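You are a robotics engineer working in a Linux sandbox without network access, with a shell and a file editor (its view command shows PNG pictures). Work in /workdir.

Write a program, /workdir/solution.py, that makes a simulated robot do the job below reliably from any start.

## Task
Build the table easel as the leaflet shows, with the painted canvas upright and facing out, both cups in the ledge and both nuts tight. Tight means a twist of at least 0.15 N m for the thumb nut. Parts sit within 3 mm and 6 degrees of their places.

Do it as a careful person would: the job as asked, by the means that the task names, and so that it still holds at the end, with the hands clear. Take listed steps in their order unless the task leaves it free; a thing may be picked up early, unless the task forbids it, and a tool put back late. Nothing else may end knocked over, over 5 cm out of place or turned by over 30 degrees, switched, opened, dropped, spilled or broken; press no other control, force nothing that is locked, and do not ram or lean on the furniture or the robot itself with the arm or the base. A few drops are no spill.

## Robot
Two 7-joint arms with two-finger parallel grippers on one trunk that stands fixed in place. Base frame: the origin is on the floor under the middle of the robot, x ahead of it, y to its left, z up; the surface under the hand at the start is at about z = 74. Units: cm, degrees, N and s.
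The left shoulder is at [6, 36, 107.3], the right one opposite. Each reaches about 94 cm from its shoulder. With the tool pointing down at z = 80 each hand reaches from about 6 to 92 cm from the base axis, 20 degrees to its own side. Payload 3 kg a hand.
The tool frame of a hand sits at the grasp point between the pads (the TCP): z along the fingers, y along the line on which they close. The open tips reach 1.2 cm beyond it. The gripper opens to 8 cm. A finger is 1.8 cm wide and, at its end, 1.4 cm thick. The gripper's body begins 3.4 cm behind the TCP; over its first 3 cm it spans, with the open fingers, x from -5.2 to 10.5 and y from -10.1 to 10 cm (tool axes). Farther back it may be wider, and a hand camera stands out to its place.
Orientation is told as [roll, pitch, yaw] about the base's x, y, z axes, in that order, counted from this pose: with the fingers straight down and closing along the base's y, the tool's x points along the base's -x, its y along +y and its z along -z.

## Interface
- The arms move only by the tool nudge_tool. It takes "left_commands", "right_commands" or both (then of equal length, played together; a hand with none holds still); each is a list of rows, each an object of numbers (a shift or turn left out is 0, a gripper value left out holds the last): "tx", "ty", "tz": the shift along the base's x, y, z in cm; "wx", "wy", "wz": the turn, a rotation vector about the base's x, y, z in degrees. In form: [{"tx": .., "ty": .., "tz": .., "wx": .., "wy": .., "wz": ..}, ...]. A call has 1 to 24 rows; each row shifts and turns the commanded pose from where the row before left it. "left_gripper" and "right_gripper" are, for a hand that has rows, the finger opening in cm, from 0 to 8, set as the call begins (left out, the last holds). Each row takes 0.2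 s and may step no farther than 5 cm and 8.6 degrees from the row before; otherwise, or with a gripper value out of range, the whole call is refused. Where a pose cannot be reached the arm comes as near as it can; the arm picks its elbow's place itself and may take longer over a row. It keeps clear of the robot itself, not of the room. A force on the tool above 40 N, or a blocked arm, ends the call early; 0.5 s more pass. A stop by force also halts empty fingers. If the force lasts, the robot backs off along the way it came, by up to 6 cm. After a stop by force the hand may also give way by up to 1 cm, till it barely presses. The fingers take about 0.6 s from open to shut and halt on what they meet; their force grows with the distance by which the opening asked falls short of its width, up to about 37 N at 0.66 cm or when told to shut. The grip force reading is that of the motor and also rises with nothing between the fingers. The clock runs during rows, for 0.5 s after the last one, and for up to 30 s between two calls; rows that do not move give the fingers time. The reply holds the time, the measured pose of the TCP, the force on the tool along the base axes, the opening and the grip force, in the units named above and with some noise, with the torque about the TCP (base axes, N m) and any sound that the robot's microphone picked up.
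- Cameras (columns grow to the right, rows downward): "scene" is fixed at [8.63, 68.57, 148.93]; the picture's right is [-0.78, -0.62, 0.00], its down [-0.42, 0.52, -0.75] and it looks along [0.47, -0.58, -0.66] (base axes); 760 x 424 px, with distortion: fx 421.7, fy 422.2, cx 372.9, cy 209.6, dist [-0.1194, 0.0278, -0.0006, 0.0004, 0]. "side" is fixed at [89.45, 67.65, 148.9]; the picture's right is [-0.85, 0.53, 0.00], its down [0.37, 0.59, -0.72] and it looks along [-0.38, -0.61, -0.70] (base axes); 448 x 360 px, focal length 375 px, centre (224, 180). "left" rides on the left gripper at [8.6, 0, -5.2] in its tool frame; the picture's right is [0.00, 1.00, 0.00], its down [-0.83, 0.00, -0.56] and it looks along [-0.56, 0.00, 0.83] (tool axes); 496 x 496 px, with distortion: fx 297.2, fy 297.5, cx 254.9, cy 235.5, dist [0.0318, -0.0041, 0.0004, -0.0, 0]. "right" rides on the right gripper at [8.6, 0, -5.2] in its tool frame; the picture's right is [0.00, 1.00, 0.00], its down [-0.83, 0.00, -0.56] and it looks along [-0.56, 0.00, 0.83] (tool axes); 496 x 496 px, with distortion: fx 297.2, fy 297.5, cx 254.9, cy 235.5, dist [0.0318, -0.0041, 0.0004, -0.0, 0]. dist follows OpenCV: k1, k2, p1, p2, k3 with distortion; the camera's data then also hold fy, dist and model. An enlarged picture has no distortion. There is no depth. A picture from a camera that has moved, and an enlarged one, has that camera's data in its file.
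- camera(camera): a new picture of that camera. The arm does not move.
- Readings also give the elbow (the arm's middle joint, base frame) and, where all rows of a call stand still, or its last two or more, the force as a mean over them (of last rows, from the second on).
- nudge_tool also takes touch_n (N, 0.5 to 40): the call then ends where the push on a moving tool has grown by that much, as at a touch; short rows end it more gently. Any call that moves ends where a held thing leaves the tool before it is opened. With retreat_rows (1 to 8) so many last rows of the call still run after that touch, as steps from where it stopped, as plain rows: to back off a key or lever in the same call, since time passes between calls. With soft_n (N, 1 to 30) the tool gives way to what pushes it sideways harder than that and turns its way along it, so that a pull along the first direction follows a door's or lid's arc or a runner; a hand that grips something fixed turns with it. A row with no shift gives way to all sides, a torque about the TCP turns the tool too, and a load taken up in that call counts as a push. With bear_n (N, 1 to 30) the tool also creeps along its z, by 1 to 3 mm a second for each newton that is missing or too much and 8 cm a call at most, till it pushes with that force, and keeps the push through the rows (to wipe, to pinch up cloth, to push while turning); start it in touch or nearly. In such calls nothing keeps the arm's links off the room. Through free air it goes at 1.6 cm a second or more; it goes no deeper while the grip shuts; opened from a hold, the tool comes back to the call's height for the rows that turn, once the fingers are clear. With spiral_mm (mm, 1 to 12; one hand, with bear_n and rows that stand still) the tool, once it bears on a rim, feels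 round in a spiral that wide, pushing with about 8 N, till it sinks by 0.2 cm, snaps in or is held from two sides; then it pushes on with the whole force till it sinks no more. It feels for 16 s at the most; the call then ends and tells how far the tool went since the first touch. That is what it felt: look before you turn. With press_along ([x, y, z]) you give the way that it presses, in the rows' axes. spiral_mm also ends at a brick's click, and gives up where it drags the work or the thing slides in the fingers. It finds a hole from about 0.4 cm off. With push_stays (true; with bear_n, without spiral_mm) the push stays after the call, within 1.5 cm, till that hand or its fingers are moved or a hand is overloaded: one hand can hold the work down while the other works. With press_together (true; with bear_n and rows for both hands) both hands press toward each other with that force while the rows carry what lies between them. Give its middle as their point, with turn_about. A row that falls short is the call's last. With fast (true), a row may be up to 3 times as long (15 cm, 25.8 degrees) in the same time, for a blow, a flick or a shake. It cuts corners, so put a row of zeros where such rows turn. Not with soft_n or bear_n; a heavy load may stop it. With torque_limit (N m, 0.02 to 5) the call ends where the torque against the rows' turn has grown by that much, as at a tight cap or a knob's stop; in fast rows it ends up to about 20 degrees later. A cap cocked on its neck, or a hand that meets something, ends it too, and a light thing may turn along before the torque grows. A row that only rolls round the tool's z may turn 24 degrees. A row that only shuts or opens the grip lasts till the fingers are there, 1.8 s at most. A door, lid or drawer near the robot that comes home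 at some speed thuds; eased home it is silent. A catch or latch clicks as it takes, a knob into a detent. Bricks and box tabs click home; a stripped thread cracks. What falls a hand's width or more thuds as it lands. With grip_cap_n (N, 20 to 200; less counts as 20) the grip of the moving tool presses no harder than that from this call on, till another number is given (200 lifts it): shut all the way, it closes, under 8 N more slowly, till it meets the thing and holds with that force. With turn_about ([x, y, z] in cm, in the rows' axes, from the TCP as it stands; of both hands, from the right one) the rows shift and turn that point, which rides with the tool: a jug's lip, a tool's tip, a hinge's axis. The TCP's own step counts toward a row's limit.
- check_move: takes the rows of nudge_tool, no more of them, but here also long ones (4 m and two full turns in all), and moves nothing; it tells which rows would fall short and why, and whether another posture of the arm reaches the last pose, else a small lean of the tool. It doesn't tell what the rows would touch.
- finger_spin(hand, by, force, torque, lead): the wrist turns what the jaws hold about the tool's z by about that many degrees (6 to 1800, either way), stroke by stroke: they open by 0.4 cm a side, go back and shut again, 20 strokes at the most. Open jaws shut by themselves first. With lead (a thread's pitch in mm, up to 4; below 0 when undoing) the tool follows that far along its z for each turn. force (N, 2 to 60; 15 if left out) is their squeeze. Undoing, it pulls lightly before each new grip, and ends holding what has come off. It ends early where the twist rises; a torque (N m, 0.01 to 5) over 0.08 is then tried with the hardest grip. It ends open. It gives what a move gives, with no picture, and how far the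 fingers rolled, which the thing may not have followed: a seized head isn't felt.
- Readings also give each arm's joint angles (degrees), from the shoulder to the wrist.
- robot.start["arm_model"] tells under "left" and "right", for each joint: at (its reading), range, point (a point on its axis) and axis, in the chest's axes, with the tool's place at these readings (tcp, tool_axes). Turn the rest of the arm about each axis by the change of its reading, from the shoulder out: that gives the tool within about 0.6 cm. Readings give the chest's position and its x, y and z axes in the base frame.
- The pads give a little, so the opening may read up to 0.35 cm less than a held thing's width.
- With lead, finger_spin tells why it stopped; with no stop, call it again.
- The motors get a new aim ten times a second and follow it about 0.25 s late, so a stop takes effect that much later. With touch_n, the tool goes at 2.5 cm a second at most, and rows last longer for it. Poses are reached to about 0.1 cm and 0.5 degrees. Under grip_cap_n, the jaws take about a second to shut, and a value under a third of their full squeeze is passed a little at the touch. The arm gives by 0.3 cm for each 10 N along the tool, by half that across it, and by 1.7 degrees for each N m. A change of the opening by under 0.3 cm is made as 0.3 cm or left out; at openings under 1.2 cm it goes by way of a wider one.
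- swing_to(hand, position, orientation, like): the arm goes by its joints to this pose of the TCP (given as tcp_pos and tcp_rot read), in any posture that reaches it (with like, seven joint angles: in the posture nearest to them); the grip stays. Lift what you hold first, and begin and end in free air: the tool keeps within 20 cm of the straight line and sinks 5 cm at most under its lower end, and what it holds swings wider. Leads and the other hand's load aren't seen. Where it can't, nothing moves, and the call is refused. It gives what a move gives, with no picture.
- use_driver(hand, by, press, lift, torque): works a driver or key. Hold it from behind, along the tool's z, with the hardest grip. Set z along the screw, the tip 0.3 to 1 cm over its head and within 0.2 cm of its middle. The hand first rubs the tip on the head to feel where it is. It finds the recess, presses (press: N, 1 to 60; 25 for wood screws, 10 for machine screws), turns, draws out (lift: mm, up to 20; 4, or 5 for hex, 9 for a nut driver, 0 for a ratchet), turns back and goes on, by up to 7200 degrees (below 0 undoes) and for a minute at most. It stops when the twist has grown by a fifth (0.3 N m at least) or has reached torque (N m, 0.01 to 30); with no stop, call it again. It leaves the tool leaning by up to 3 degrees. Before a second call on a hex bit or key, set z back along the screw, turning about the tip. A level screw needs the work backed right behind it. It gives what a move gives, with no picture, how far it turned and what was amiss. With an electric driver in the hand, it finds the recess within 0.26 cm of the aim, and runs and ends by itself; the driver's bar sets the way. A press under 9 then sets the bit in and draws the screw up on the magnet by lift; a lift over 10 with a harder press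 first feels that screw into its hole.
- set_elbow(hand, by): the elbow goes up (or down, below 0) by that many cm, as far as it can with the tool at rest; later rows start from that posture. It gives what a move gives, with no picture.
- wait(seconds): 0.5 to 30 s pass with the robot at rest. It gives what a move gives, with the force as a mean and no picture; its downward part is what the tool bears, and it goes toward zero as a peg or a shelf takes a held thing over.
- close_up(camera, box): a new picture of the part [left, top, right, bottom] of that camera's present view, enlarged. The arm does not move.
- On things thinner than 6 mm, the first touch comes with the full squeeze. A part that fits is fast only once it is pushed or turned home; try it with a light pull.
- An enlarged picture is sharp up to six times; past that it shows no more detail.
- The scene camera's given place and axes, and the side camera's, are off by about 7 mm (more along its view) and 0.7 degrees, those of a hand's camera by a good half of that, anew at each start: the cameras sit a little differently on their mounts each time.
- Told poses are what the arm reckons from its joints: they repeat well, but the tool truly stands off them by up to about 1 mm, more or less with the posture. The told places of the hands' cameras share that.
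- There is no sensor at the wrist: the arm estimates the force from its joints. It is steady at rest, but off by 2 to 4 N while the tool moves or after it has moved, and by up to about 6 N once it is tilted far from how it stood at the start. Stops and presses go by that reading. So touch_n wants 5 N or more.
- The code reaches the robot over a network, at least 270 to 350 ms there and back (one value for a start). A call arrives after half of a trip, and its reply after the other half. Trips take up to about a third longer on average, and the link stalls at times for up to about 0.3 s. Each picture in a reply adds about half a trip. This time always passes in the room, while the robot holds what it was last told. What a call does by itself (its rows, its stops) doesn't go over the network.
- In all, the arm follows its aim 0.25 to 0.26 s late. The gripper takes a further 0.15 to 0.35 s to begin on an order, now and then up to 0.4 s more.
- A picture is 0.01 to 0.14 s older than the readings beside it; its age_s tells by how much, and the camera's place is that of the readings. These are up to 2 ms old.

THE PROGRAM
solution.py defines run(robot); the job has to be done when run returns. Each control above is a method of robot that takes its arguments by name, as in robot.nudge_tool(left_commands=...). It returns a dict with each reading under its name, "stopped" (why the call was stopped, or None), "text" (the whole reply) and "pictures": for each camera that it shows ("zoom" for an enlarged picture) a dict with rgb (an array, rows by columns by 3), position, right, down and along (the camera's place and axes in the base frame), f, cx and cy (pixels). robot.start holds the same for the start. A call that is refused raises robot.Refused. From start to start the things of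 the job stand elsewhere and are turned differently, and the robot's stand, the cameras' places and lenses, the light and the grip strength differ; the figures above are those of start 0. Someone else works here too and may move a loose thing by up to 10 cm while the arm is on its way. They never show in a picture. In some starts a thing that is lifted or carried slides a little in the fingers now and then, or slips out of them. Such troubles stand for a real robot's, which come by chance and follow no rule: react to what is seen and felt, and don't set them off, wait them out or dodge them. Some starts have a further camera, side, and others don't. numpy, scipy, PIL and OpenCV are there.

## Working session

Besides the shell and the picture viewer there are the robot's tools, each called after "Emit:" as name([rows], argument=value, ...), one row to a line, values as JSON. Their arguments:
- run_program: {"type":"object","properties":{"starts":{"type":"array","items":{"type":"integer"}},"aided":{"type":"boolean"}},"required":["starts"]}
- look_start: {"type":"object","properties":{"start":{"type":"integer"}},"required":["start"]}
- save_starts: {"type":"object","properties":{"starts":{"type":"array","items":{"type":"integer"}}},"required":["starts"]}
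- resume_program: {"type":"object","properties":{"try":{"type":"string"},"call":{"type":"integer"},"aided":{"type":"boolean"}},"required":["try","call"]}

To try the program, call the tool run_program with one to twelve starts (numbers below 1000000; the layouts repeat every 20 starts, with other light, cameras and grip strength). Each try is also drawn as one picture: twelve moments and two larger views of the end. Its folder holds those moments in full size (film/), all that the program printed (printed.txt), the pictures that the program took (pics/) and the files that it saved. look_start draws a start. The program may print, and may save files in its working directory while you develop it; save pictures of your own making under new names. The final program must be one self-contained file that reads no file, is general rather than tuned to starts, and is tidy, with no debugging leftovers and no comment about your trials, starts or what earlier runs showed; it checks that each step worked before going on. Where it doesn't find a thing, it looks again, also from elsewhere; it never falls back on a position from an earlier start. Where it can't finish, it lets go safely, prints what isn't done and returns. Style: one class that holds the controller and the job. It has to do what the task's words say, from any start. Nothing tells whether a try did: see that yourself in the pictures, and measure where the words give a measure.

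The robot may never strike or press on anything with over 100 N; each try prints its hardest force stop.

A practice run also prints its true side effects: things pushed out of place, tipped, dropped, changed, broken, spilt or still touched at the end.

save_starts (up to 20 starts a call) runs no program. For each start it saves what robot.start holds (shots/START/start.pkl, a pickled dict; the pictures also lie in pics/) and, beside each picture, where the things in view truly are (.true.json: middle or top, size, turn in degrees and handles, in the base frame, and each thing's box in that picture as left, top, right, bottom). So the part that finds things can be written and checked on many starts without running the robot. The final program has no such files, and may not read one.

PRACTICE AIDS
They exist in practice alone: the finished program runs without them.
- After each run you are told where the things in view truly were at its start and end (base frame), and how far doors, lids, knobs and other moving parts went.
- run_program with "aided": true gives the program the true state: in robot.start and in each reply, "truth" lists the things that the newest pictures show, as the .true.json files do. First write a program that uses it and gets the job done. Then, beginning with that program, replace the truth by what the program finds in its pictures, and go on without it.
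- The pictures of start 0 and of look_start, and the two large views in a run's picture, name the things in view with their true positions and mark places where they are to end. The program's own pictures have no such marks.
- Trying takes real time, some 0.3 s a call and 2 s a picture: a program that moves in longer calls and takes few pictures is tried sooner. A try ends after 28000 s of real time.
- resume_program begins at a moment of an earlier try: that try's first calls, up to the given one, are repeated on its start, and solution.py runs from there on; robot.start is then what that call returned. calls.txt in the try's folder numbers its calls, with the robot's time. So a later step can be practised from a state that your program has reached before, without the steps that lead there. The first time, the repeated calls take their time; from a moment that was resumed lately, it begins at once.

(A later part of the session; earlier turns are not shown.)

```bash
cd /workdir && cat src/b_motion.py src/c_vision.py
```

```text
class EaselBuilder:
    """The controller and the job. A step that goes wrong raises RuntimeError and is tried again."""

    def __init__(self, robot):
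        self.robot = robot
        self.readings = robot.start
        self.bias = {hand: np.eye(4) for hand in HANDS}
        self.arms = robot.start["arm_model"]
        self.chest = np.array(robot.start["chest position"])
        self.lens = {hand: robot.start["pictures"][hand] for hand in HANDS}
        self.mount = {hand: inverse(self.tool(hand)) @ self.told_camera(self.lens[hand])
                      for hand in HANDS}
        self.mount_error = {hand: np.eye(4) for hand in HANDS}
        self.body_points = surface_points(HAND_BODY)
        self.finger_points = surface_points(gripper_solids(0)[1:4:2], 0.4)
        self.part_points = {kind: surface_points(SHAPES[kind].solids) for kind in SHAPES}
        self.random = np.random.default_rng(0)
        self.things = []
        self.base = None
        self.board = None
        self.table = None

    # ------------------------------------------------------------ what is where

    def tool(self, hand):
        frame = pose(self.readings[f"{hand}_tcp_pos"])
        angles = self.readings[f"{hand}_tcp_rot"]
        frame[:3, :3] = Rotation.from_euler("xyz", angles, degrees=True).as_matrix()
        return frame @ TOOL_DOWN @ self.bias[hand]

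    def opening(self, hand):
        return self.readings[f"{hand}_opening"]

    def add_thing(self, kind, place):
        """A thing's place counts from its carrier: the room (None), a hand or "base"."""
        self.things.append(Record(kind=kind, shape=SHAPES[kind], place=place, carrier=None))
        return self.things[-1]

    def forget(self, thing):
        self.things = [other for other in self.things if other is not thing]

    def frame(self, carrier, view=None):
        """A carrier's pose, now or when the view was taken."""
        if carrier in HANDS:
            return view.frames[carrier] if view else self.tool(carrier)
        return self.base.place if carrier == "base" else np.eye(4)

    def where(self, thing):
        return self.frame(thing.carrier) @ thing.place

    def hand_to(self, carrier, thing):
        thing.place = inverse(self.frame(carrier)) @ self.where(thing)
        thing.carrier = carrier

    def held(self, hand):
        return next((thing for thing in self.things if thing.carrier == hand), None)

    def loose(self, kind):
        return [thing for thing in self.things if thing.kind == kind and thing.carrier is None]

    def surface_under(self, point):
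        local = np.abs(apply(inverse(self.board.place), point))
        return self.board.place[2, 3] + BOARD_THICKNESS * (local[0] < 41 and local[1] < 15)

    # ------------------------------------------------------------ reach and clearance

    def arm_pose(self, hand, joints):
        """The tool's pose and each joint's point and axis at these joint angles."""
        arm = self.arms[hand]
        frame, points, axes = pose(self.chest), [], []
        for point, axis, angle in zip(arm["point"], arm["axis"], joints - arm["at"]):
            points.append(apply(frame, point))
            axes.append(frame[:3, :3] @ axis)
            turn = pose(turn=np.multiply(axis, angle))
            turn[:3, 3] = point - turn[:3, :3] @ point
            frame = frame @ turn
        tool = frame_of(arm["tcp"], arm["tool_axes"][2], arm["tool_axes"][0])
        return frame @ tool, np.array(points), np.array(axes)

    def lean_and_yaw(self, hand, tool):
        """Splits the tool's turn into a lean and a yaw within the last joint's range."""
        lean = swing(-Z, tool[:3, 2])
        yaw = heading(pose(turn=-lean) @ tool @ TOOL_DOWN)
        out = tool[:3, 3] - 20 * tool[:3, 2] - self.arms[hand]["point"][0]
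        bearing = np.degrees(np.arctan2(out[1], out[0]))
        middle = bearing + SIDE[hand] * np.mean(self.arms[hand]["range"][6])
        return lean, middle + (yaw - middle + 180) % 360 - 180, bearing

    def posture(self, hand, tool):
        """Joint angles with the elbow up that reach this pose, or None."""
        low, high = np.transpose(self.arms[hand]["range"]) + np.array([[6], [-6]])
        low[3] += 28
        lean, yaw, bearing = self.lean_and_yaw(hand, tool)
        easy = np.array([-SIDE[hand] * bearing, 15, 0, 110, 0, 55, SIDE[hand] * (yaw - bearing)])
        joints = np.clip(easy, low, high)
        for step in range(45):
            aim = pose(turn=-lean * max(0, 1 - step / 8)) @ tool
            now, points, axes = self.arm_pose(hand, joints)
            shift, turn = difference(now, placed_at(aim, tool[:3, 3]))
            if step > 10 and length(shift) < 0.1 and length(turn) < 0.3:
                return joints
            jacobian = np.vstack([np.radians(np.cross(axes, now[:3, 3] - points)).T, axes.T / 2])
            solver = jacobian.T @ np.linalg.inv(jacobian @ jacobian.T + 0.002 * np.eye(6))
            comfort = (np.clip(joints, low + 15, high - 15) - joints) * 0.5 + (easy - joints) * 0.03
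            comfort *= step < 25
            change = solver @ (np.r_[shift, turn / 2] - jacobian @ comfort) + comfort
            joints = np.clip(joints + change / max(1, np.abs(change).max() / 15), low, high)
        return None

    def strain(self, hand, tools, bodies=()):
        """A cost for how awkward these poses are for the arm; infinite out of reach."""
        low, high = np.transpose(self.arms[hand]["range"])
        worst = 0
        for tool in tools:
            joints = self.posture(hand, tool)
            if joints is None:
                return np.inf
            play = np.minimum(joints - low, high - joints) - [0, 0, 0, 30, 0, 0, 0]
            points = self.arm_pose(hand, joints)[1]
            forearm = np.concatenate([np.linspace(points[3], points[5], 12), points[6:]])
            room = self.clearance(forearm, bodies, enough=9)
            if room < 5:
                return np.inf
            worst = max(worst, (np.clip(1 - play / 35, 0, 1) ** 2).sum() + abs(joints[2]) / 100
                        + (9 - room) ** 2 / 8)
        return worst

    def hand_points(self, opening):
        finger = self.finger_points + opening / 2 * Y
        return np.concatenate([self.body_points, finger, finger * [1, -1, 1]])

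    @staticmethod
    def bodies(solids, frame, owner=None):
        """Solids set at a pose, each with a sphere round it."""
        result = []
        for body in solids:
            corners = apply(frame, body.corners)
            middle = corners.mean(0)
            result.append(Record(planes=body.planes @ inverse(frame), corners=corners, owner=owner,
                                 middle=middle, radius=length(corners - middle).max()))
        return result

    def obstacles(self, without=(), hands=()):
        """The things in the room, and these hands."""
        bodies = [body for thing in self.things if not any(thing is t for t in without)
                  for body in self.bodies(thing.shape.solids, self.where(thing), thing)]
        for hand in hands:
            bodies += self.bodies(gripper_solids(self.opening(hand)), self.tool(hand), hand)
        return bodies

    @staticmethod
    def clearance(points, bodies, floor=TABLE_TOP, enough=3.0):
        """How far these points stay from the table and from these bodies."""
        least = min(enough, points[:, 2].min() - floor)
        low, high = points.min(0) - enough, points.max(0) + enough
        for body in bodies:
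            if (body.corners.max(0) > low).all() and (body.corners.min(0) < high).all():
                near = points[length(points - body.middle) < body.radius + enough]
                if len(near):
                    least = min(least, depth_in(body.planes, near).min())
        return least

    # ------------------------------------------------------------ moving

    def act(self, control, **arguments):
        """Calls a control of the robot; returns why it stopped, if it did."""
        try:
            reply = getattr(self.robot, control)(**arguments)
        except self.robot.Refused as refusal:
            raise RuntimeError(f"{control} was refused: {refusal}") from refusal
        self.readings = {**self.readings, **reply}
        return reply["stopped"]

    def rows(self, hand, path, step=np.inf, turn_step=np.inf):
        """The shifts and turns that take the tool through these poses."""
        rows, last = [], self.tool(hand)
        for goal in path:
            shift, turn = difference(last, goal)
            count = int(max(length(shift) / step, length(turn) / turn_step)) + 1
            values = (np.r_[shift, turn] / count).tolist()
            rows += [dict(zip(("tx", "ty", "tz", "wx", "wy", "wz"), values))] * count
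            last = goal
        return rows

    def follow(self, hand, path, step=3.5, grip=None, rest=2, **options):
        """Takes the tool through these poses; returns why it stopped, if it did."""
        rows = self.rows(hand, path, step, 7) + [{"tz": 0.0}] * rest
        if grip is not None:
            options[f"{hand}_gripper"] = float(min(grip, 8))
        for first in range(0, len(rows), 24):
            stopped = self.act("nudge_tool", **{f"{hand}_commands": rows[first:first + 24]},
                               **options)
            if stopped:
                return stopped
        return None

    def can_follow(self, hand, path):
        rows = self.rows(hand, path[::-(len(path) // 24 + 1)][::-1])
        return "would fall short" not in self.robot.check_move(**{f"{hand}_commands": rows})["text"]

    def settle(self, hand, goal):
        """Takes out the small error that a move leaves."""
        for _ in range(3):
            shift, turn = difference(self.tool(hand), goal)
            if length(shift) < 0.035 and length(turn) < 0.2:
                break
            self.follow(hand, [goal], step=1)

    def route(self, hand, start, goal, height):
        """Poses that rise to a height, cross over while turning, and come down on the goal."""
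        (lean0, yaw0, _), (lean1, yaw1, _) = (self.lean_and_yaw(hand, t) for t in (start, goal))
        first, last = (np.maximum(t[:3, 3], [-np.inf, -np.inf, height]) for t in (start, goal))
        count = int(max(length(last - first) / 3.3,
                        (abs(yaw1 - yaw0) + length(lean1 - lean0)) / 6.8)) + 1
        across = [pose(first + (last - first) * s, lean0 + (lean1 - lean0) * s)
                  @ pose(turn=(yaw0 + (yaw1 - yaw0) * s) * Z) @ TOOL_DOWN
                  for s in np.linspace(0, 1, count + 1)]
        return self.line(start, across[0]) + across[1:] + self.line(across[-1], goal)

    @staticmethod
    def line(start, goal):
        count = int((length(goal[:3, 3] - start[:3, 3]) + 3.1) / 3.2)
        return [between(start, goal, (k + 1) / count) for k in range(count)]

    def clear_routes(self, hand, goal, opening):
        """Routes that touch nothing known, the low and roomy ones first."""
        start, load, points = self.tool(hand), self.held(hand), self.hand_points(opening)
        if load:
            points = np.concatenate([points, apply(load.place, self.part_points[load.kind])])
        bodies = self.obstacles([load], [OTHER[hand]])
        ends = [(tool, self.clearance(apply(tool, points), bodies) - 0.15) for tool in (start, goal)]

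        def is_clear(tool, tight):
            needed = 2.5
            for end, room in ends:
                shift, turn = difference(end, tool)
                away = length(shift[:2] if tight else shift) + length(turn) / 10
                needed = min(needed, min(room, 0.2 if tight else room) + 0.1 * away)
            return self.clearance(apply(tool, points), bodies) >= needed

        for tight, sidestep in [(False, 0 * X), (True, 0 * X)] + [
                (True, 7 * s * axis) for axis in (X, Y) for s in (-1, 1)]:
            aside = shifted(start, sidestep)
            for height in [0, *np.arange(min(start[2, 3], goal[2, 3]) + 4, 135, 4)]:
                path = self.line(start, aside) + self.route(hand, aside, goal, height)
                if all(is_clear(tool, tight) for tool in path):
                    yield path

    def travel(self, hand, goal, grip=None):
        """Goes to a pose by the first clear route that the arm can follow."""
        routes = self.clear_routes(hand, goal, max(self.opening(hand), min(grip or 0, 8)))
        path = next((path for path in itertools.islice(routes, 25) if self.can_follow(hand, path)), None)
        if not path:
            raise RuntimeError(f"the {hand} hand has no clear route")
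        stopped = self.follow(hand, path, grip=grip)
        shift, turn = difference(self.tool(hand), goal)
        if stopped or length(shift) > 1 or length(turn) > 4:
            raise RuntimeError(f"the {hand} hand did not arrive ({stopped or 'out of reach'})")

    def park(self, hand):
        """Puts a hand out of the other one's way, with its elbow up."""
        position, yaw = (58, 58 * SIDE[hand], 112), 20 * SIDE[hand]
        goal = pose(position, yaw * Z) @ TOOL_DOWN
        joints = self.posture(hand, goal)
        try:
            if length(self.tool(hand)[:3, 3] - position) > 3:
                self.travel(hand, goal)
        except RuntimeError:
            self.move(hand, shifted(self.tool(hand), max(0, 110 - self.tool(hand)[2, 3]) * Z))
        if np.abs(joints - self.readings[f"{hand}_joint angles"]).max() > 20:
            self.act("swing_to", hand=hand, position=list(position), orientation=[0, 0, yaw],
                     like=joints.tolist())

    # ------------------------------------------------------------ pictures

    @staticmethod
    def told_camera(picture):
        return frame_of(picture["position"], picture["along"], picture["right"])

    def camera(self, view):
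        return view.told @ self.mount_error[view.hand]

    @staticmethod
    def project(lens, local):
        """Pixels of points that are given in the camera's frame."""
        return local[..., :2] / np.maximum(local[..., 2:], 0.5) * lens["f"] + [lens["cx"], lens["cy"]]

    def snap(self, hand, points=None, margin=1.0):
        """A picture from a hand's camera, enlarged to these points if any are given."""
        lens = self.lens[hand]
        size = np.array(lens["rgb"].shape[1::-1])
        low, high = np.zeros(2), size
        if points is not None:
            camera = self.tool(hand) @ self.mount[hand] @ self.mount_error[hand]
            local = apply(inverse(camera), points)
            pixels = np.clip(self.project(lens, local), 0, size)
            side = np.ptp(pixels, axis=0).max() + 2 * margin * lens["f"] / np.median(length(local))
            side = np.clip(side, size.min() / 5, size.min())
            low = np.clip((pixels.min(0) + pixels.max(0) - side) / 2, 0, size - side)
            high = low + side
        box = [int(value) for value in (*low, *high)]
        view = self.view_of(hand, self.robot.close_up(camera=hand, box=box)["pictures"]["zoom"])
        self.bias[hand] = self.bias[hand] @ inverse(self.tool(hand)) @ view.frames[hand]
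        return view

    def view_of(self, hand, picture):
        """A picture with its edges and colours, and what stood in view when it was taken."""
        rgb = cv2.GaussianBlur(picture["rgb"].astype(np.float32), (0, 0), 0.9)
        red, green, blue = np.moveaxis(rgb + 1, 2, 0)
        channels = np.dstack([rgb.mean(2), 0.8 * (red - blue), 0.8 * (green - (red + blue) / 2)])
        told = self.told_camera(picture)
        frames = {carrier: self.tool(carrier) for carrier in HANDS}
        frames[hand] = told @ inverse(self.mount[hand])
        view = Record(
            hand=hand, lens=picture, told=told, frames=frames, brightness=channels[..., 0],
            slopes=[cv2.Sobel(channels, -1, dx, 1 - dx, scale=1 / 8) for dx in (1, 0)],
            warmth=np.log(red / blue), greenness=np.log(green * green / (red * blue)) / 2,
            hands=self.bodies(gripper_solids(self.opening(hand))[:-1], frames[hand])
            + self.bodies(gripper_solids(self.opening(OTHER[hand])), frames[OTHER[hand]]))
        view.green = (view.greenness > 0.1) & (green > 1.04 * red)
        view.warm = (view.warmth > 0.36) & (red > 1.03 * green)
        return view

    def blockers(self, view, without=None):
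        """What may hide something in this view."""
        bodies = list(view.hands)
        for thing in self.things:
            if thing is not without and thing is not self.board:
                bodies += self.bodies(thing.shape.solids, self.frame(thing.carrier, view) @ thing.place)
        return bodies

    @staticmethod
    def hidden(points, eye, bodies, margin):
        """Which points have a body, grown by the margin, between them and the eye."""
        result = np.zeros(len(points), bool)
        rays = eye - points
        for body in bodies:
            share = np.clip(((body.middle - points) * rays).sum(1) / (rays * rays).sum(1), 0, 1)
            near = length(points + rays * share[:, None] - body.middle) < body.radius + 0.5
            if near.any():
                rate = rays[near] @ body.planes[:, :3].T + 1e-9
                cross = (margin - points[near] @ body.planes[:, :3].T - body.planes[:, 3]) / rate
                result[near] |= (np.where(rate < 0, cross, 0).max(1).clip(0)
                                 < np.where(rate > 0, cross, 1).min(1).clip(None, 1))
        return result

    # ------------------------------------------------------------ fitting a model to pictures

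    def edge_points(self, model, place, view, camera, blockers):
        """The model's edge points that show in a view, and how each moves across its edge."""
        eye = camera[:3, 3]
        facing = (model.normals * unit(apply(inverse(place), eye) - model.points)[:, None]).sum(2)
        outline = (facing.max(1) > 0) & (facing.min(1) <= 0)
        keep = np.flatnonzero(outline | (model.sharp & (facing.min(1) > 0) & (facing.max(1) > 0.15)))
        points = apply(place, model.points[keep])
        local = apply(inverse(camera), points)
        pixels = self.project(view.lens, local)
        ahead = apply(inverse(camera) @ place, model.points[keep] + 0.01 * model.along[keep])
        along = (self.project(view.lens, ahead) - pixels) * local[:, 2:] / view.lens["f"] / 0.01
        seen = ((pixels > 4) & (pixels < np.array(view.warm.shape[::-1]) - 5)).all(1)
        seen &= (local[:, 2] > 2) & (length(along) > 0.25)
        seen &= ~self.hidden(points, eye, self.bodies(model.solids, place), -0.02)
        seen[seen] = ~self.hidden(points[seen], eye, blockers, 0.1)
        across, local = unit(along[seen])[:, ::-1] * [1, -1], local[seen]
        rate = np.column_stack([across, -(across * local[:, :2]).sum(1) / local[:, 2]])
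        edge = model.edge[keep[seen]]
        return Record(points=points[seen], pixels=pixels[seen], across=across,
                      rate=rate * view.lens["f"] / local[:, 2:] @ camera[:3, :3].T,
                      scale=view.lens["f"] / local[:, 2], index=keep[seen],
                      weight=np.minimum(1, 4 / np.bincount(edge)[edge]) ** 0.5)

    @staticmethod
    def edge_profiles(view, marks, reach, colour):
        """How strong an edge the picture has at each pixel step across the model's edges."""
        across = marks.across[:, None]
        along = across[..., ::-1] * [1, -1]
        spots = marks.pixels[:, None] + np.arange(-reach, reach + 1)[:, None] * across

        def sample(image, offset):
            return cv2.remap(image, (spots + offset).astype(np.float32), None, cv2.INTER_LINEAR)

        dx, dy = (sum(sample(s, k * along) for k in (-2, 0, 2)) / 3 for s in view.slopes)
        strength = length(dx * across[..., :1] + dy * across[..., 1:])
        strength -= 1.2 * length(dx * along[..., :1] + dy * along[..., 1:])
        if colour == "warm":
            warm = view.warm.astype(np.float32)
            strength *= np.maximum(sample(warm, 3 * across), sample(warm, -3 * across))
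        return strength.clip(0)

    @staticmethod
    def motion_rates(marks, frame):
        """Pixels that each edge point moves per cm and per degree along a frame's axes."""
        spin = np.radians(np.cross(marks.points - frame[:3, 3], marks.rate))
        return np.hstack([marks.rate @ frame[:3, :3], spin @ frame[:3, :3]])

    def best_alignment(self, profiles, rates, weights, middle):
        """The change, in standard deviations, that puts most edge points on edges."""
        reach = profiles.shape[1] // 2
        response = profiles / (profiles + 4)
        rows = np.arange(len(profiles))[:, None]
        mean, spread = np.zeros(len(middle)), np.eye(len(middle))
        for width in np.geomspace(max(reach / 8, 1.5), 1, 6):
            wide = ndimage.maximum_filter1d(response, 2 * int(width) + 1, axis=1)
            wide = (ndimage.gaussian_filter1d(wide, width, axis=1) + response / 3) * weights[:, None]
            trials = self.random.multivariate_normal(mean, spread, 700, method="cholesky")
            trials[0], trials[1] = mean, 0
            columns = np.clip(np.rint(rates @ trials.T).astype(int) + reach, 0, 2 * reach)
            scores = wide[rows, columns].sum(0) / weights.sum()
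            best = trials[np.argsort(0.003 * ((trials - middle) ** 2).sum(1) - scores)[:25]]
            mean, spread = best[:8].mean(0), 1.3 * np.cov(best.T) + 0.04 * spread
        return best[0]

    @staticmethod
    def nearest_edges(profiles):
        """Offset and strength of the edge that lies nearest the middle of each profile."""
        steps = np.arange(1, profiles.shape[1] - 1) - profiles.shape[1] // 2
        before, here, after = profiles[:, :-2], profiles[:, 1:-1], profiles[:, 2:]
        merit = np.where((here >= before) & (here > after), here, 0) * np.exp(-steps ** 2 / 8)
        pick = (np.arange(len(profiles)), merit.argmax(1))
        bend = np.minimum(before[pick] - 2 * here[pick] + after[pick], -1e-6)
        offset = steps[pick[1]] + np.clip((before[pick] - after[pick]) / bend / 2, -1, 1)
        return offset, here[pick] * (merit[pick] > 0)

    def fit(self, thing, views, slack, axes=np.eye(4), search=True, calibrate=False):
        """The thing's place that agrees best with the edges in the views.

        slack: how far off it may be, in cm and degrees along the axes. With calibrate, the
        camera's mount is fitted too. The result's support is the share of the edges found.
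        """
        model = thing.shape
        pivot = axes if thing.carrier in HANDS else placed_at(axes, apply(thing.place, model.middle))
        blockers = [self.blockers(view, thing) for view in views]
        slack = np.r_[slack, [0.4] * 6 * calibrate, [0.04] * 3 * len(views)]
        state, searches = np.zeros(len(slack)), 2 * search
        for step in range(searches + 5):
            change = state * slack
            place = pivot @ pose(change[:3], change[3:6]) @ inverse(pivot) @ thing.place
            remount = pose(change[6:9], change[9:12]) if calibrate else np.eye(4)
            marks, rates = [], []
            for number, view in enumerate(views):
                wobble = slice(len(slack) - 3 * number - 3, len(slack) - 3 * number)
                camera = shifted(self.camera(view) @ remount, change[wobble] * (len(views) > 2))
                frame = self.frame(thing.carrier, view)
                marks.append(self.edge_points(model, frame @ place, view, camera, blockers[number]))
                rate = np.zeros((len(marks[-1].points), len(slack)))
                rate[:, :6] = self.motion_rates(marks[-1], frame @ pivot)
                if calibrate:
                    rate[:, 6:12] = -self.motion_rates(marks[-1], camera)
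                rate[:, wobble] = -marks[-1].rate * (len(views) > 2)
                rates.append(rate * slack)
            rates = np.concatenate(rates)
            if len(rates) < 8:
                return Record(place=thing.place, support=0, supports=[0] * len(views), found=0,
                              expected=0)
            narrow = 0.3 ** step
            reach = int(np.clip(2.5 * narrow * np.median(length(rates)), 6, 90))
            profiles = np.concatenate([
                self.edge_profiles(view, mark, reach if step < searches else 5, model.colour)
                for view, mark in zip(views, marks) if len(mark.points)])
            weights = np.concatenate([mark.weight for mark in marks])
            if step < searches:
                free = 12 if calibrate else 6
                state[:free] += narrow * self.best_alignment(
                    profiles, narrow * rates[:, :free], weights, -state[:free] / narrow * (step == 0))
                continue
            offsets, strengths = self.nearest_edges(profiles)
            tolerance = 0.6 + 0.008 * np.concatenate([mark.scale for mark in marks])
            trust = weights * strengths / (strengths + 5) / (0.6 * tolerance) ** 2
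            update = np.zeros(len(state))
            for _ in range(4):
                misses = (offsets - rates @ update) / tolerance
                heavy = rates.T * (trust / (1 + misses ** 2) ** 1.5)
                normal = heavy @ rates + np.eye(len(state))
                update = np.linalg.solve(normal, heavy @ offsets - state)
            state += update
        found = weights * (np.abs(misses) < 1.3) * np.minimum(1, strengths / 2.5)
        cuts = np.cumsum([len(mark.points) for mark in marks])[:-1]
        return Record(place=place, remount=remount, found=found.sum(), expected=weights.sum(), marks=marks,
                      support=found.sum() / weights.sum(),
                      doubt=np.sqrt(np.diag(np.linalg.inv(normal)))[:6] * slack[:6],
                      supports=[part.sum() / max(whole.sum(), 4) for part, whole in
                                zip(np.split(found, cuts), np.split(weights, cuts))])
```

```bash
cd /workdir && cat src/d_find.py src/e_plan.py
```

```text
    # ------------------------------------------------------------ finding the parts

    def survey(self, shift=(0, 0, 0)):
        """Pictures of the whole table from above."""
        views = []
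        for hand in HANDS:
            if not self.held(hand):
                self.park(OTHER[hand])
                for spot in SURVEY_SPOTS[hand]:
                    camera = pose(turn=18 * Y) @ TOOL_DOWN @ self.mount[hand]
                    tool = placed_at(camera, np.add(spot, shift)) @ inverse(self.mount[hand])
                    while self.strain(hand, [tool]) > 0.3 and tool[0, 3] > 50:
                        tool = shifted(tool, -2 * X)
                    self.travel(hand, tool, grip=8)
                    views.append(self.snap(hand))
        return views

    def plans(self, views, layer, height, masked=True):
        """Each view's layer laid on the table's grid at a height; NaN where it is hidden."""
        cells = np.dstack([*np.meshgrid(*GRID, indexing="ij"), np.full(GRID_SIZE, height)])
        result = []
        for view in views:
            to_camera = inverse(self.camera(view))
            covered = np.zeros(view.warm.shape, np.uint8)
            for body in self.blockers(view) if masked else view.hands:
                local = apply(to_camera, body.corners)
                if local[:, 2].min() > 1:
                    outline = cv2.convexHull(self.project(view.lens, local).astype(np.int32))
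                    cv2.fillConvexPoly(covered, outline, 1)
            image = np.where(cv2.dilate(covered, np.ones((7, 7))), np.nan, layer(view))
            pixels = self.project(view.lens, apply(to_camera, cells)).astype(np.float32)
            result.append(cv2.remap(image.astype(np.float32), pixels, None, cv2.INTER_LINEAR,
                                    borderValue=np.nan))
        return np.array(result)

    @staticmethod
    def merged(plans, unseen=0.2):
        count = np.isfinite(plans).sum(0)
        return np.where(count, np.nansum(plans, 0) / np.maximum(count, 1), unseen).astype(np.float32)

    @staticmethod
    def stencil(solids, frame, border):
        """Weights that add up a plan inside these solids' outline and subtract it just outside."""
        outlines = [apply(frame, body.corners)[:, 1::-1] / CELL for body in solids]
        half = int(max(np.abs(outline).max() for outline in outlines) + border / CELL + 3)
        inside = np.zeros((2 * half + 1,) * 2, np.uint8)
        for outline in outlines:
            fine = np.rint((outline + half) * 16).astype(np.int32)
            cv2.fillConvexPoly(inside, cv2.convexHull(fine), 1, shift=4)
        distance = cv2.distanceTransform(1 - inside, cv2.DIST_L2, 3) * CELL
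        ring = (distance > 0.2) & (distance < border)
        return (inside / inside.sum() - ring / ring.sum()).astype(np.float32)

    @staticmethod
    def peaks(score, count, gap):
        """The places and values of a plan's highest hills."""
        tops = np.argwhere((score == cv2.dilate(score, np.ones((int(gap / CELL) | 1,) * 2)))
                           & (score > score.max() / 10))
        tops = tops[np.argsort(-score[tuple(tops.T)])[:count]]
        return [(np.array([GRID[0][i], GRID[1][j], 0]), score[i, j]) for i, j in tops]

    @staticmethod
    def resting(model, up, yaw, spot=(0, 0, 0)):
        """The part's pose with this axis up, its middle over the spot and its foot at it."""
        frame = pose(turn=yaw * Z) @ pose(turn=180 * X if up[2] < -0.9 else swing(up, Z))
        middle, foot = apply(frame, model.middle), apply(frame, model.corners)[:, 2].min()
        return shifted(frame, np.subtract(spot, [*middle[:2], foot]))

    def matches(self, model, up, plan, allowed, border=1.0, yaws=None, count=4):
        """The best places for the part's outline in a plan, each with its score."""
        if yaws is None:
            yaws = np.linspace(0, 360, 2 * int(12 + 2 * model.size), endpoint=False)
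        found = []
        for yaw in yaws:
            kernel = self.stencil(model.solids, self.resting(model, up, yaw), border)
            score = cv2.filter2D(plan, -1, kernel, borderType=cv2.BORDER_REPLICATE) * allowed
            found += [(value, yaw, spot) for spot, value in self.peaks(score, count, 3)]
        chosen = []
        for value, yaw, spot in sorted(found, key=lambda match: -match[0]):
            if len(chosen) < count and value > 0.3 and not any(
                    length(spot - s) < 2 and abs((yaw - y + 180) % 360 - 180) < 25 + 400 * (
                        len(model.turns) > 4) for _, y, s in chosen):
                chosen.append((value, yaw, spot))
        return chosen

    def nearest_views(self, views, point, count=3):
        def offside(view):
            pixel = self.project(view.lens, apply(inverse(self.camera(view)), point))
            return length(pixel - np.array(view.warm.shape[::-1]) * [0.5, 0.4])
        return sorted(views, key=offside)[:count]

    def fit_guess(self, kind, place, views):
        """Fits a part from a guessed place; it lies level unless it crosses the board's edge."""
        trial = Record(kind=kind, shape=SHAPES[kind], place=place, carrier=None)
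        levels = {self.surface_under(point) for point in apply(place, trial.shape.corners)}
        slack = [0.4, 0.4, 0.04, 0.1, 0.1, 3] if len(levels) == 1 else [0.4, 0.4, 0.3, 4, 4, 3]
        return self.fit(trial, self.nearest_views(views, apply(place, trial.shape.middle)), slack)

    def find_furniture(self, views):
        """Finds the table's green top, the parts board on it and the leaflet behind that."""
        green = self.merged(self.plans(views, lambda view: view.green, TABLE_TOP), 0)
        patches = ndimage.label(ndimage.binary_opening(green > 0.6, iterations=3))[0]
        large = (np.bincount(patches.ravel()) * CELL ** 2 > 100)[patches] & (patches > 0)
        if not large.any():
            raise RuntimeError("the table is not in view")
        self.table = cv2.fillConvexPoly(np.zeros(GRID_SIZE, np.uint8), cv2.convexHull(
            np.argwhere(large)[:, ::-1].astype(np.int32)), 1)
        found = self.matches(SHAPES["board"], Z, 1 - green, self.table, 3, range(-120, -59))
        if not found:
            raise RuntimeError("the parts board is not in view")
        _, yaw, spot = found[0]
        self.board = self.add_thing("board", pose(spot + TABLE_TOP * Z, yaw * Z))
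        self.locate(self.board, self.nearest_views(views, self.board.place[:3, 3], 6),
                    [0.7, 0.7, 0.02, 0.01, 0.01, 0.7], needed=0)
        white = self.merged(self.plans(views, self.whiteness, TABLE_TOP), 0)
        foot = Record(solids=[prism(rectangle(0, 0, 42, 6), 0, 1)], middle=np.zeros(3), turns=[0],
                      corners=np.zeros((1, 3)))
        found = self.matches(foot, Z, 1 - green + white, self.table, 3, range(-120, -59, 2))
        for _, yaw, spot in found:
            if apply(inverse(self.board.place), spot)[1] > 18:
                self.add_thing("leaflet", pose(spot + TABLE_TOP * Z, yaw * Z) @ pose(-3 * Y))
                break

    @staticmethod
    def whiteness(view):
        return (view.brightness > 1.3 * np.median(view.brightness)) & ~view.warm & ~view.green

    def missing(self, kind):
        return SHAPES[kind].count - sum(thing.kind == kind for thing in self.things)

    def spot_parts(self, kind, views):
        """Adds the parts of this kind that the survey shows and that aren't known yet."""
        model, guesses, count = SHAPES[kind], [], 3 + 2 * self.missing(kind)
        allowed = cv2.dilate(self.table, np.ones((9, 9)))
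        for up in model.rests:
            top = TABLE_TOP + BOARD_THICKNESS + np.ptp(model.corners @ up)
            if model.colour == "white":
                plan = self.merged(self.plans(views, self.whiteness, top)) ** 3
            else:
                plan = self.merged(self.plans(views, lambda view: view.warm, top - 0.3))
            yaws = [0] if len(model.turns) > 4 else None
            for value, yaw, spot in self.matches(model, up, plan, allowed, yaws=yaws, count=count):
                guesses.append((value, self.resting(model, up, yaw,
                                                    spot + self.surface_under(spot) * Z)))
        fits = []
        for value, place in sorted(guesses, key=lambda guess: -guess[0])[:count + 2]:
            fit = self.fit_guess(kind, place, views)
            fits.append((value * fit.support * min(1, fit.found / 15), fit))
        for _, fit in sorted(fits, key=lambda rated: -rated[0]):
            if self.missing(kind) and fit.support > 0.45 and self.is_vacant(model, fit.place):
                self.add_thing(kind, self.facing_out(fit.place, views) if kind == "canvas"
                               else fit.place)

    def facing_out(self, place, views):
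        """The canvas's pose with the more colourful of its faces as the front."""
        def colourfulness(frame):
            points = apply(frame, [(x, -0.8, z) for x in range(-5, 6) for z in range(2, 13)])
            for view in sorted(views, key=lambda view: (inverse(frame) @ view.told)[1, 3]):
                eye = self.camera(view)[:3, 3]
                pixels = self.project(view.lens, apply(inverse(self.camera(view)), points))
                seen = ((pixels > 0) & (pixels < view.warm.shape[::-1])).all(1)
                seen &= ~self.hidden(points, eye, self.blockers(view), 0.3)
                if seen.mean() > 0.6 and unit(eye - points[0]) @ frame[:3, 1] < -0.2:
                    columns, rows = pixels[seen].astype(int).T
                    return view.greenness[rows, columns].std()
            return 0.05

        return max((place, place @ pose(turn=180 * Z)), key=colourfulness)

    def is_vacant(self, model, place):
        """Whether the part could be at this place without lying inside another one."""
        core = apply(place, (model.corners + 2 * model.middle) / 3)
        return self.clearance(core, self.obstacles([self.board]), 0) > -0.1

    def glints(self, views):
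        """Places where something small and grey, such as a steel cup, stands out on the table."""
        def corners(view):
            strength = cv2.cornerMinEigenVal(view.brightness / np.median(view.brightness), 5)
            return np.sqrt(strength.clip(0)) * (1 - cv2.dilate(np.uint8(view.warm), np.ones((9, 9))))

        plans = self.plans(views, corners, TABLE_TOP + 2.7)
        seen = np.isfinite(plans)
        blurred = np.array([cv2.GaussianBlur(plan, (0, 0), 1 / CELL) for plan in np.nan_to_num(plans)])
        score = np.exp(self.merged(np.where(seen, np.log(blurred + 1e-3), np.nan), -7))
        score -= cv2.medianBlur(cv2.resize(score, None, fx=0.2, fy=0.2), 5).repeat(5, 0).repeat(5, 1) * 2
        return self.peaks(score * cv2.dilate(self.table, np.ones((13, 13))), 8, 5)

    # ------------------------------------------------------------ planning

    def effort(self, hand, tool, opening, bodies, rise=0):
        """The cost of bringing the open hand to this pose, from behind and from above."""
        points = self.hand_points(opening)
        swept = np.concatenate([apply(tool, points - back * Z) for back in (0, 2, 5, BACK_OFF)]
                               + [apply(tool, points) + up * Z for up in np.arange(2, rise + 4, 2)])
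        room = self.clearance(swept, [body for body in bodies if body.owner is not self.board], 0)
        ground = self.clearance(swept, [body for body in bodies if body.owner is self.board])
        if room < 0.1 or ground < -0.2:
            return np.inf
        tools = [tool, tool @ pose(-BACK_OFF * Z)] + [shifted(tool, (rise + 4) * Z)] * (rise > 0)
        return 0.4 / room + self.strain(hand, tools, bodies)

    def ways_to_take(self, thing, holds):
        """Each hand and hold that can take the thing, with its cost, cheapest first."""
        bodies, ways = self.obstacles([thing]), []
        for hand, hold in itertools.product(HANDS, holds):
            tool = self.where(thing) @ hold.frame
            for play in (1.6, 0.9) if tool[2, 2] < -0.5 else ():
                cost = self.effort(hand, tool, hold.width + play, bodies) + (1.6 - play)
                ways.append(Record(thing=thing, hand=hand, cost=cost + hold.dislike,
                                   hold=Record(**{**vars(hold), "play": play})))
                if cost < 1.5:
                    break
        return sorted((way for way in ways if way.cost < np.inf), key=lambda way: way.cost)

    def way_to_seat(self, thing, hand, hold, seat, known):
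        """The cost of seating the part with this hold, and the turn of the seat that suits it."""
        bodies, options = self.obstacles([thing]), []
        for turn in thing.shape.turns:
            goal = seat @ pose(turn=turn * Z)
            key = (hand, *np.rint(10.1 * goal @ hold.frame).astype(int).flat)
            if key not in known:
                known[key] = self.effort(hand, self.base.place @ goal @ hold.frame,
                                         hold.width + 1, bodies, thing.shape.lead)
            options.append((known[key], goal))
        return min(options, key=lambda option: option[0])

    def direct_way(self, things, seat, known):
        """The cheapest way for one hand to take one of these parts to the seat, or None."""
        ways = [way for thing in things for way in self.ways_to_take(thing, thing.shape.grasps)]
        for way in ways:
            cost, way.seat = self.way_to_seat(way.thing, way.hand, way.hold, seat, known)
            way.cost += cost
        return min((way for way in ways if way.cost < 5), key=lambda way: way.cost, default=None)

    def handover_way(self, things, seat, known):
        """The cheapest way for one hand to lift a part and the other to seat it, or None."""
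        options = []
        for way in (way for thing in things for way in self.ways_to_take(thing, thing.shape.lifts)):
            giver = self.bodies(gripper_solids(way.hold.width + 1), way.hold.frame)
            for hold in way.thing.shape.grasps:
                points = apply(hold.frame, self.hand_points(hold.width + hold.play))
                room = self.clearance(points, giver, -np.inf)
                if room > 0.15 and hold.frame[:3, 2] @ way.hold.frame[:3, 2] < 0.7:
                    cost, goal = self.way_to_seat(way.thing, OTHER[way.hand], hold, seat, known)
                    options.append((way.cost + cost + 0.3 / room, way, hold, goal))
        for cost, way, hold, goal in sorted(options, key=lambda option: option[0])[:6]:
            way.meeting = self.meeting_place(way, hold) if cost < np.inf else None
            if way.meeting is not None:
                way.second_hold, way.seat = hold, goal
                return way
        return None

    def meeting_place(self, way, hold):
        """A pose of the part in the air at which the second hand can take it over, or None."""
        first, second = way.hold.frame[:3, 2], hold.frame[:3, 2]
        across = first - second + 0.05 * (hold.frame[:3, 3] - way.hold.frame[:3, 3])
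        to_part = inverse(frame_of(way.thing.shape.middle, -first - second, across))
        upright = frame_of((0, 0, 0), Z, -SIDE[way.hand] * Y)
        bodies, best = self.obstacles([way.thing]), (2.5, None)
        x = np.clip(self.board.place[0, 3], 50, 56)
        options = itertools.product((96, 102, 108), (-4, 6), (0, -30, 30, -60, 60), (0, -25, 25))
        for dislike, (z, y, yaw, lean) in sorted(
                ((o[0] - 96) / 40 + abs(o[2]) / 300 + abs(o[3]) / 200, o) for o in options):
            place = pose((x, y, z), yaw * Z) @ pose(turn=lean * Y) @ upright @ to_part
            room = self.clearance(apply(place, self.part_points[way.thing.kind]), bodies, enough=4)
            cost = dislike if room >= 4 else np.inf
            for hand, grip in ((way.hand, way.hold), (OTHER[way.hand], hold)):
                if cost < best[0] - 0.3:
                    cost += self.effort(hand, place @ grip.frame, grip.width + 2, bodies)
                else:
                    cost = np.inf
            best = min(best, (cost, place), key=lambda option: option[0])
        return best[1]

    def free_places(self, thing, near, turns=(0,)):
        """Places on the board, clear of the easel and the other things, nearest to a point first."""
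        bodies = self.obstacles([thing, self.board]) + self.bodies([WORK_SPACE], self.site())
        now = self.where(thing)
        up = max(thing.shape.rests, key=lambda axis: (now[:3, :3] @ axis)[2])
        level = pose(turn=swing(now[:3, :3] @ up, Z)) @ now
        yaw = heading(level @ inverse(self.resting(thing.shape, up, 0)))
        options = []
        for x, y, turn in itertools.product(range(-38, 39, 2), range(-12, 13, 2), turns):
            spot = apply(self.board.place, (x, y, BOARD_THICKNESS))
            place = self.resting(thing.shape, up, yaw + turn, spot)
            on_board = np.abs(apply(inverse(self.board.place) @ place, thing.shape.corners))
            if (on_board[:, :2] < (40, 14)).all():
                room = self.clearance(apply(place, self.part_points[thing.kind]), bodies, 0, 5)
                if room > 2:
                    options.append((length(spot - near) - 6 * room + abs(turn) / 30, turn, place))
        chosen = []
        for _, turn, place in sorted(options, key=lambda option: option[0]):
            if all(turn != t or length(place[:3, 3] - p[:3, 3]) > 5 for t, p in chosen):
                chosen.append((turn, place))
                yield place

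    def way_to_carry(self, thing, places, useful=lambda: True):
        """A way for one hand to move a thing to the first of these places that is of use."""
        bodies, lying = self.obstacles([thing]), thing.place
        ways = self.ways_to_take(thing, thing.shape.lifts + thing.shape.grasps)[:8]
        for place in places if ways else ():
            for way in ways:
                if self.effort(way.hand, place @ way.hold.frame, way.hold.width + 1.2, bodies) < 2:
                    thing.place = way.place = place
                    good = useful()
                    thing.place = lying
                    if good:
                        return way
                    break
        return None

    def staging_way(self, things, seat, known, plan):
        """A way to move one of these parts to where the plan finds a cheap way on to the seat."""
        for limit, thing in itertools.product((2, 5), things):
            turns = [0] if thing.place[2, 2] > 0.9 and len(thing.shape.turns) > 4 else range(-135, 181, 45)
            near = (thing.place[:3, 3] + apply(self.base.place, seat[:3, 3] * [3, 0, 0])) / 2
            places = itertools.islice(self.free_places(thing, near, turns), 60)
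            way = self.way_to_carry(thing, places, lambda: getattr(
                plan([thing], seat, known), "cost", np.inf) < limit)
            if way:
                return way
        return None

    def clearing_way(self, things):
        """A way to move a part that lies close to one of these to a free place."""
        bodies = [body for thing in things for body in self.bodies(thing.shape.solids, thing.place)]
        gaps = [(self.clearance(apply(other.place, self.part_points[kind]), bodies, 0, 5), other)
                for kind in KINDS[2:] for other in self.loose(kind) if kind != things[0].kind]
        for gap, other in sorted(gaps, key=lambda pair: pair[0]):
            way = gap < 4.5 and self.way_to_carry(other, self.free_places(other, other.place[:3, 3]))
            if way:
                return way
        return None
```

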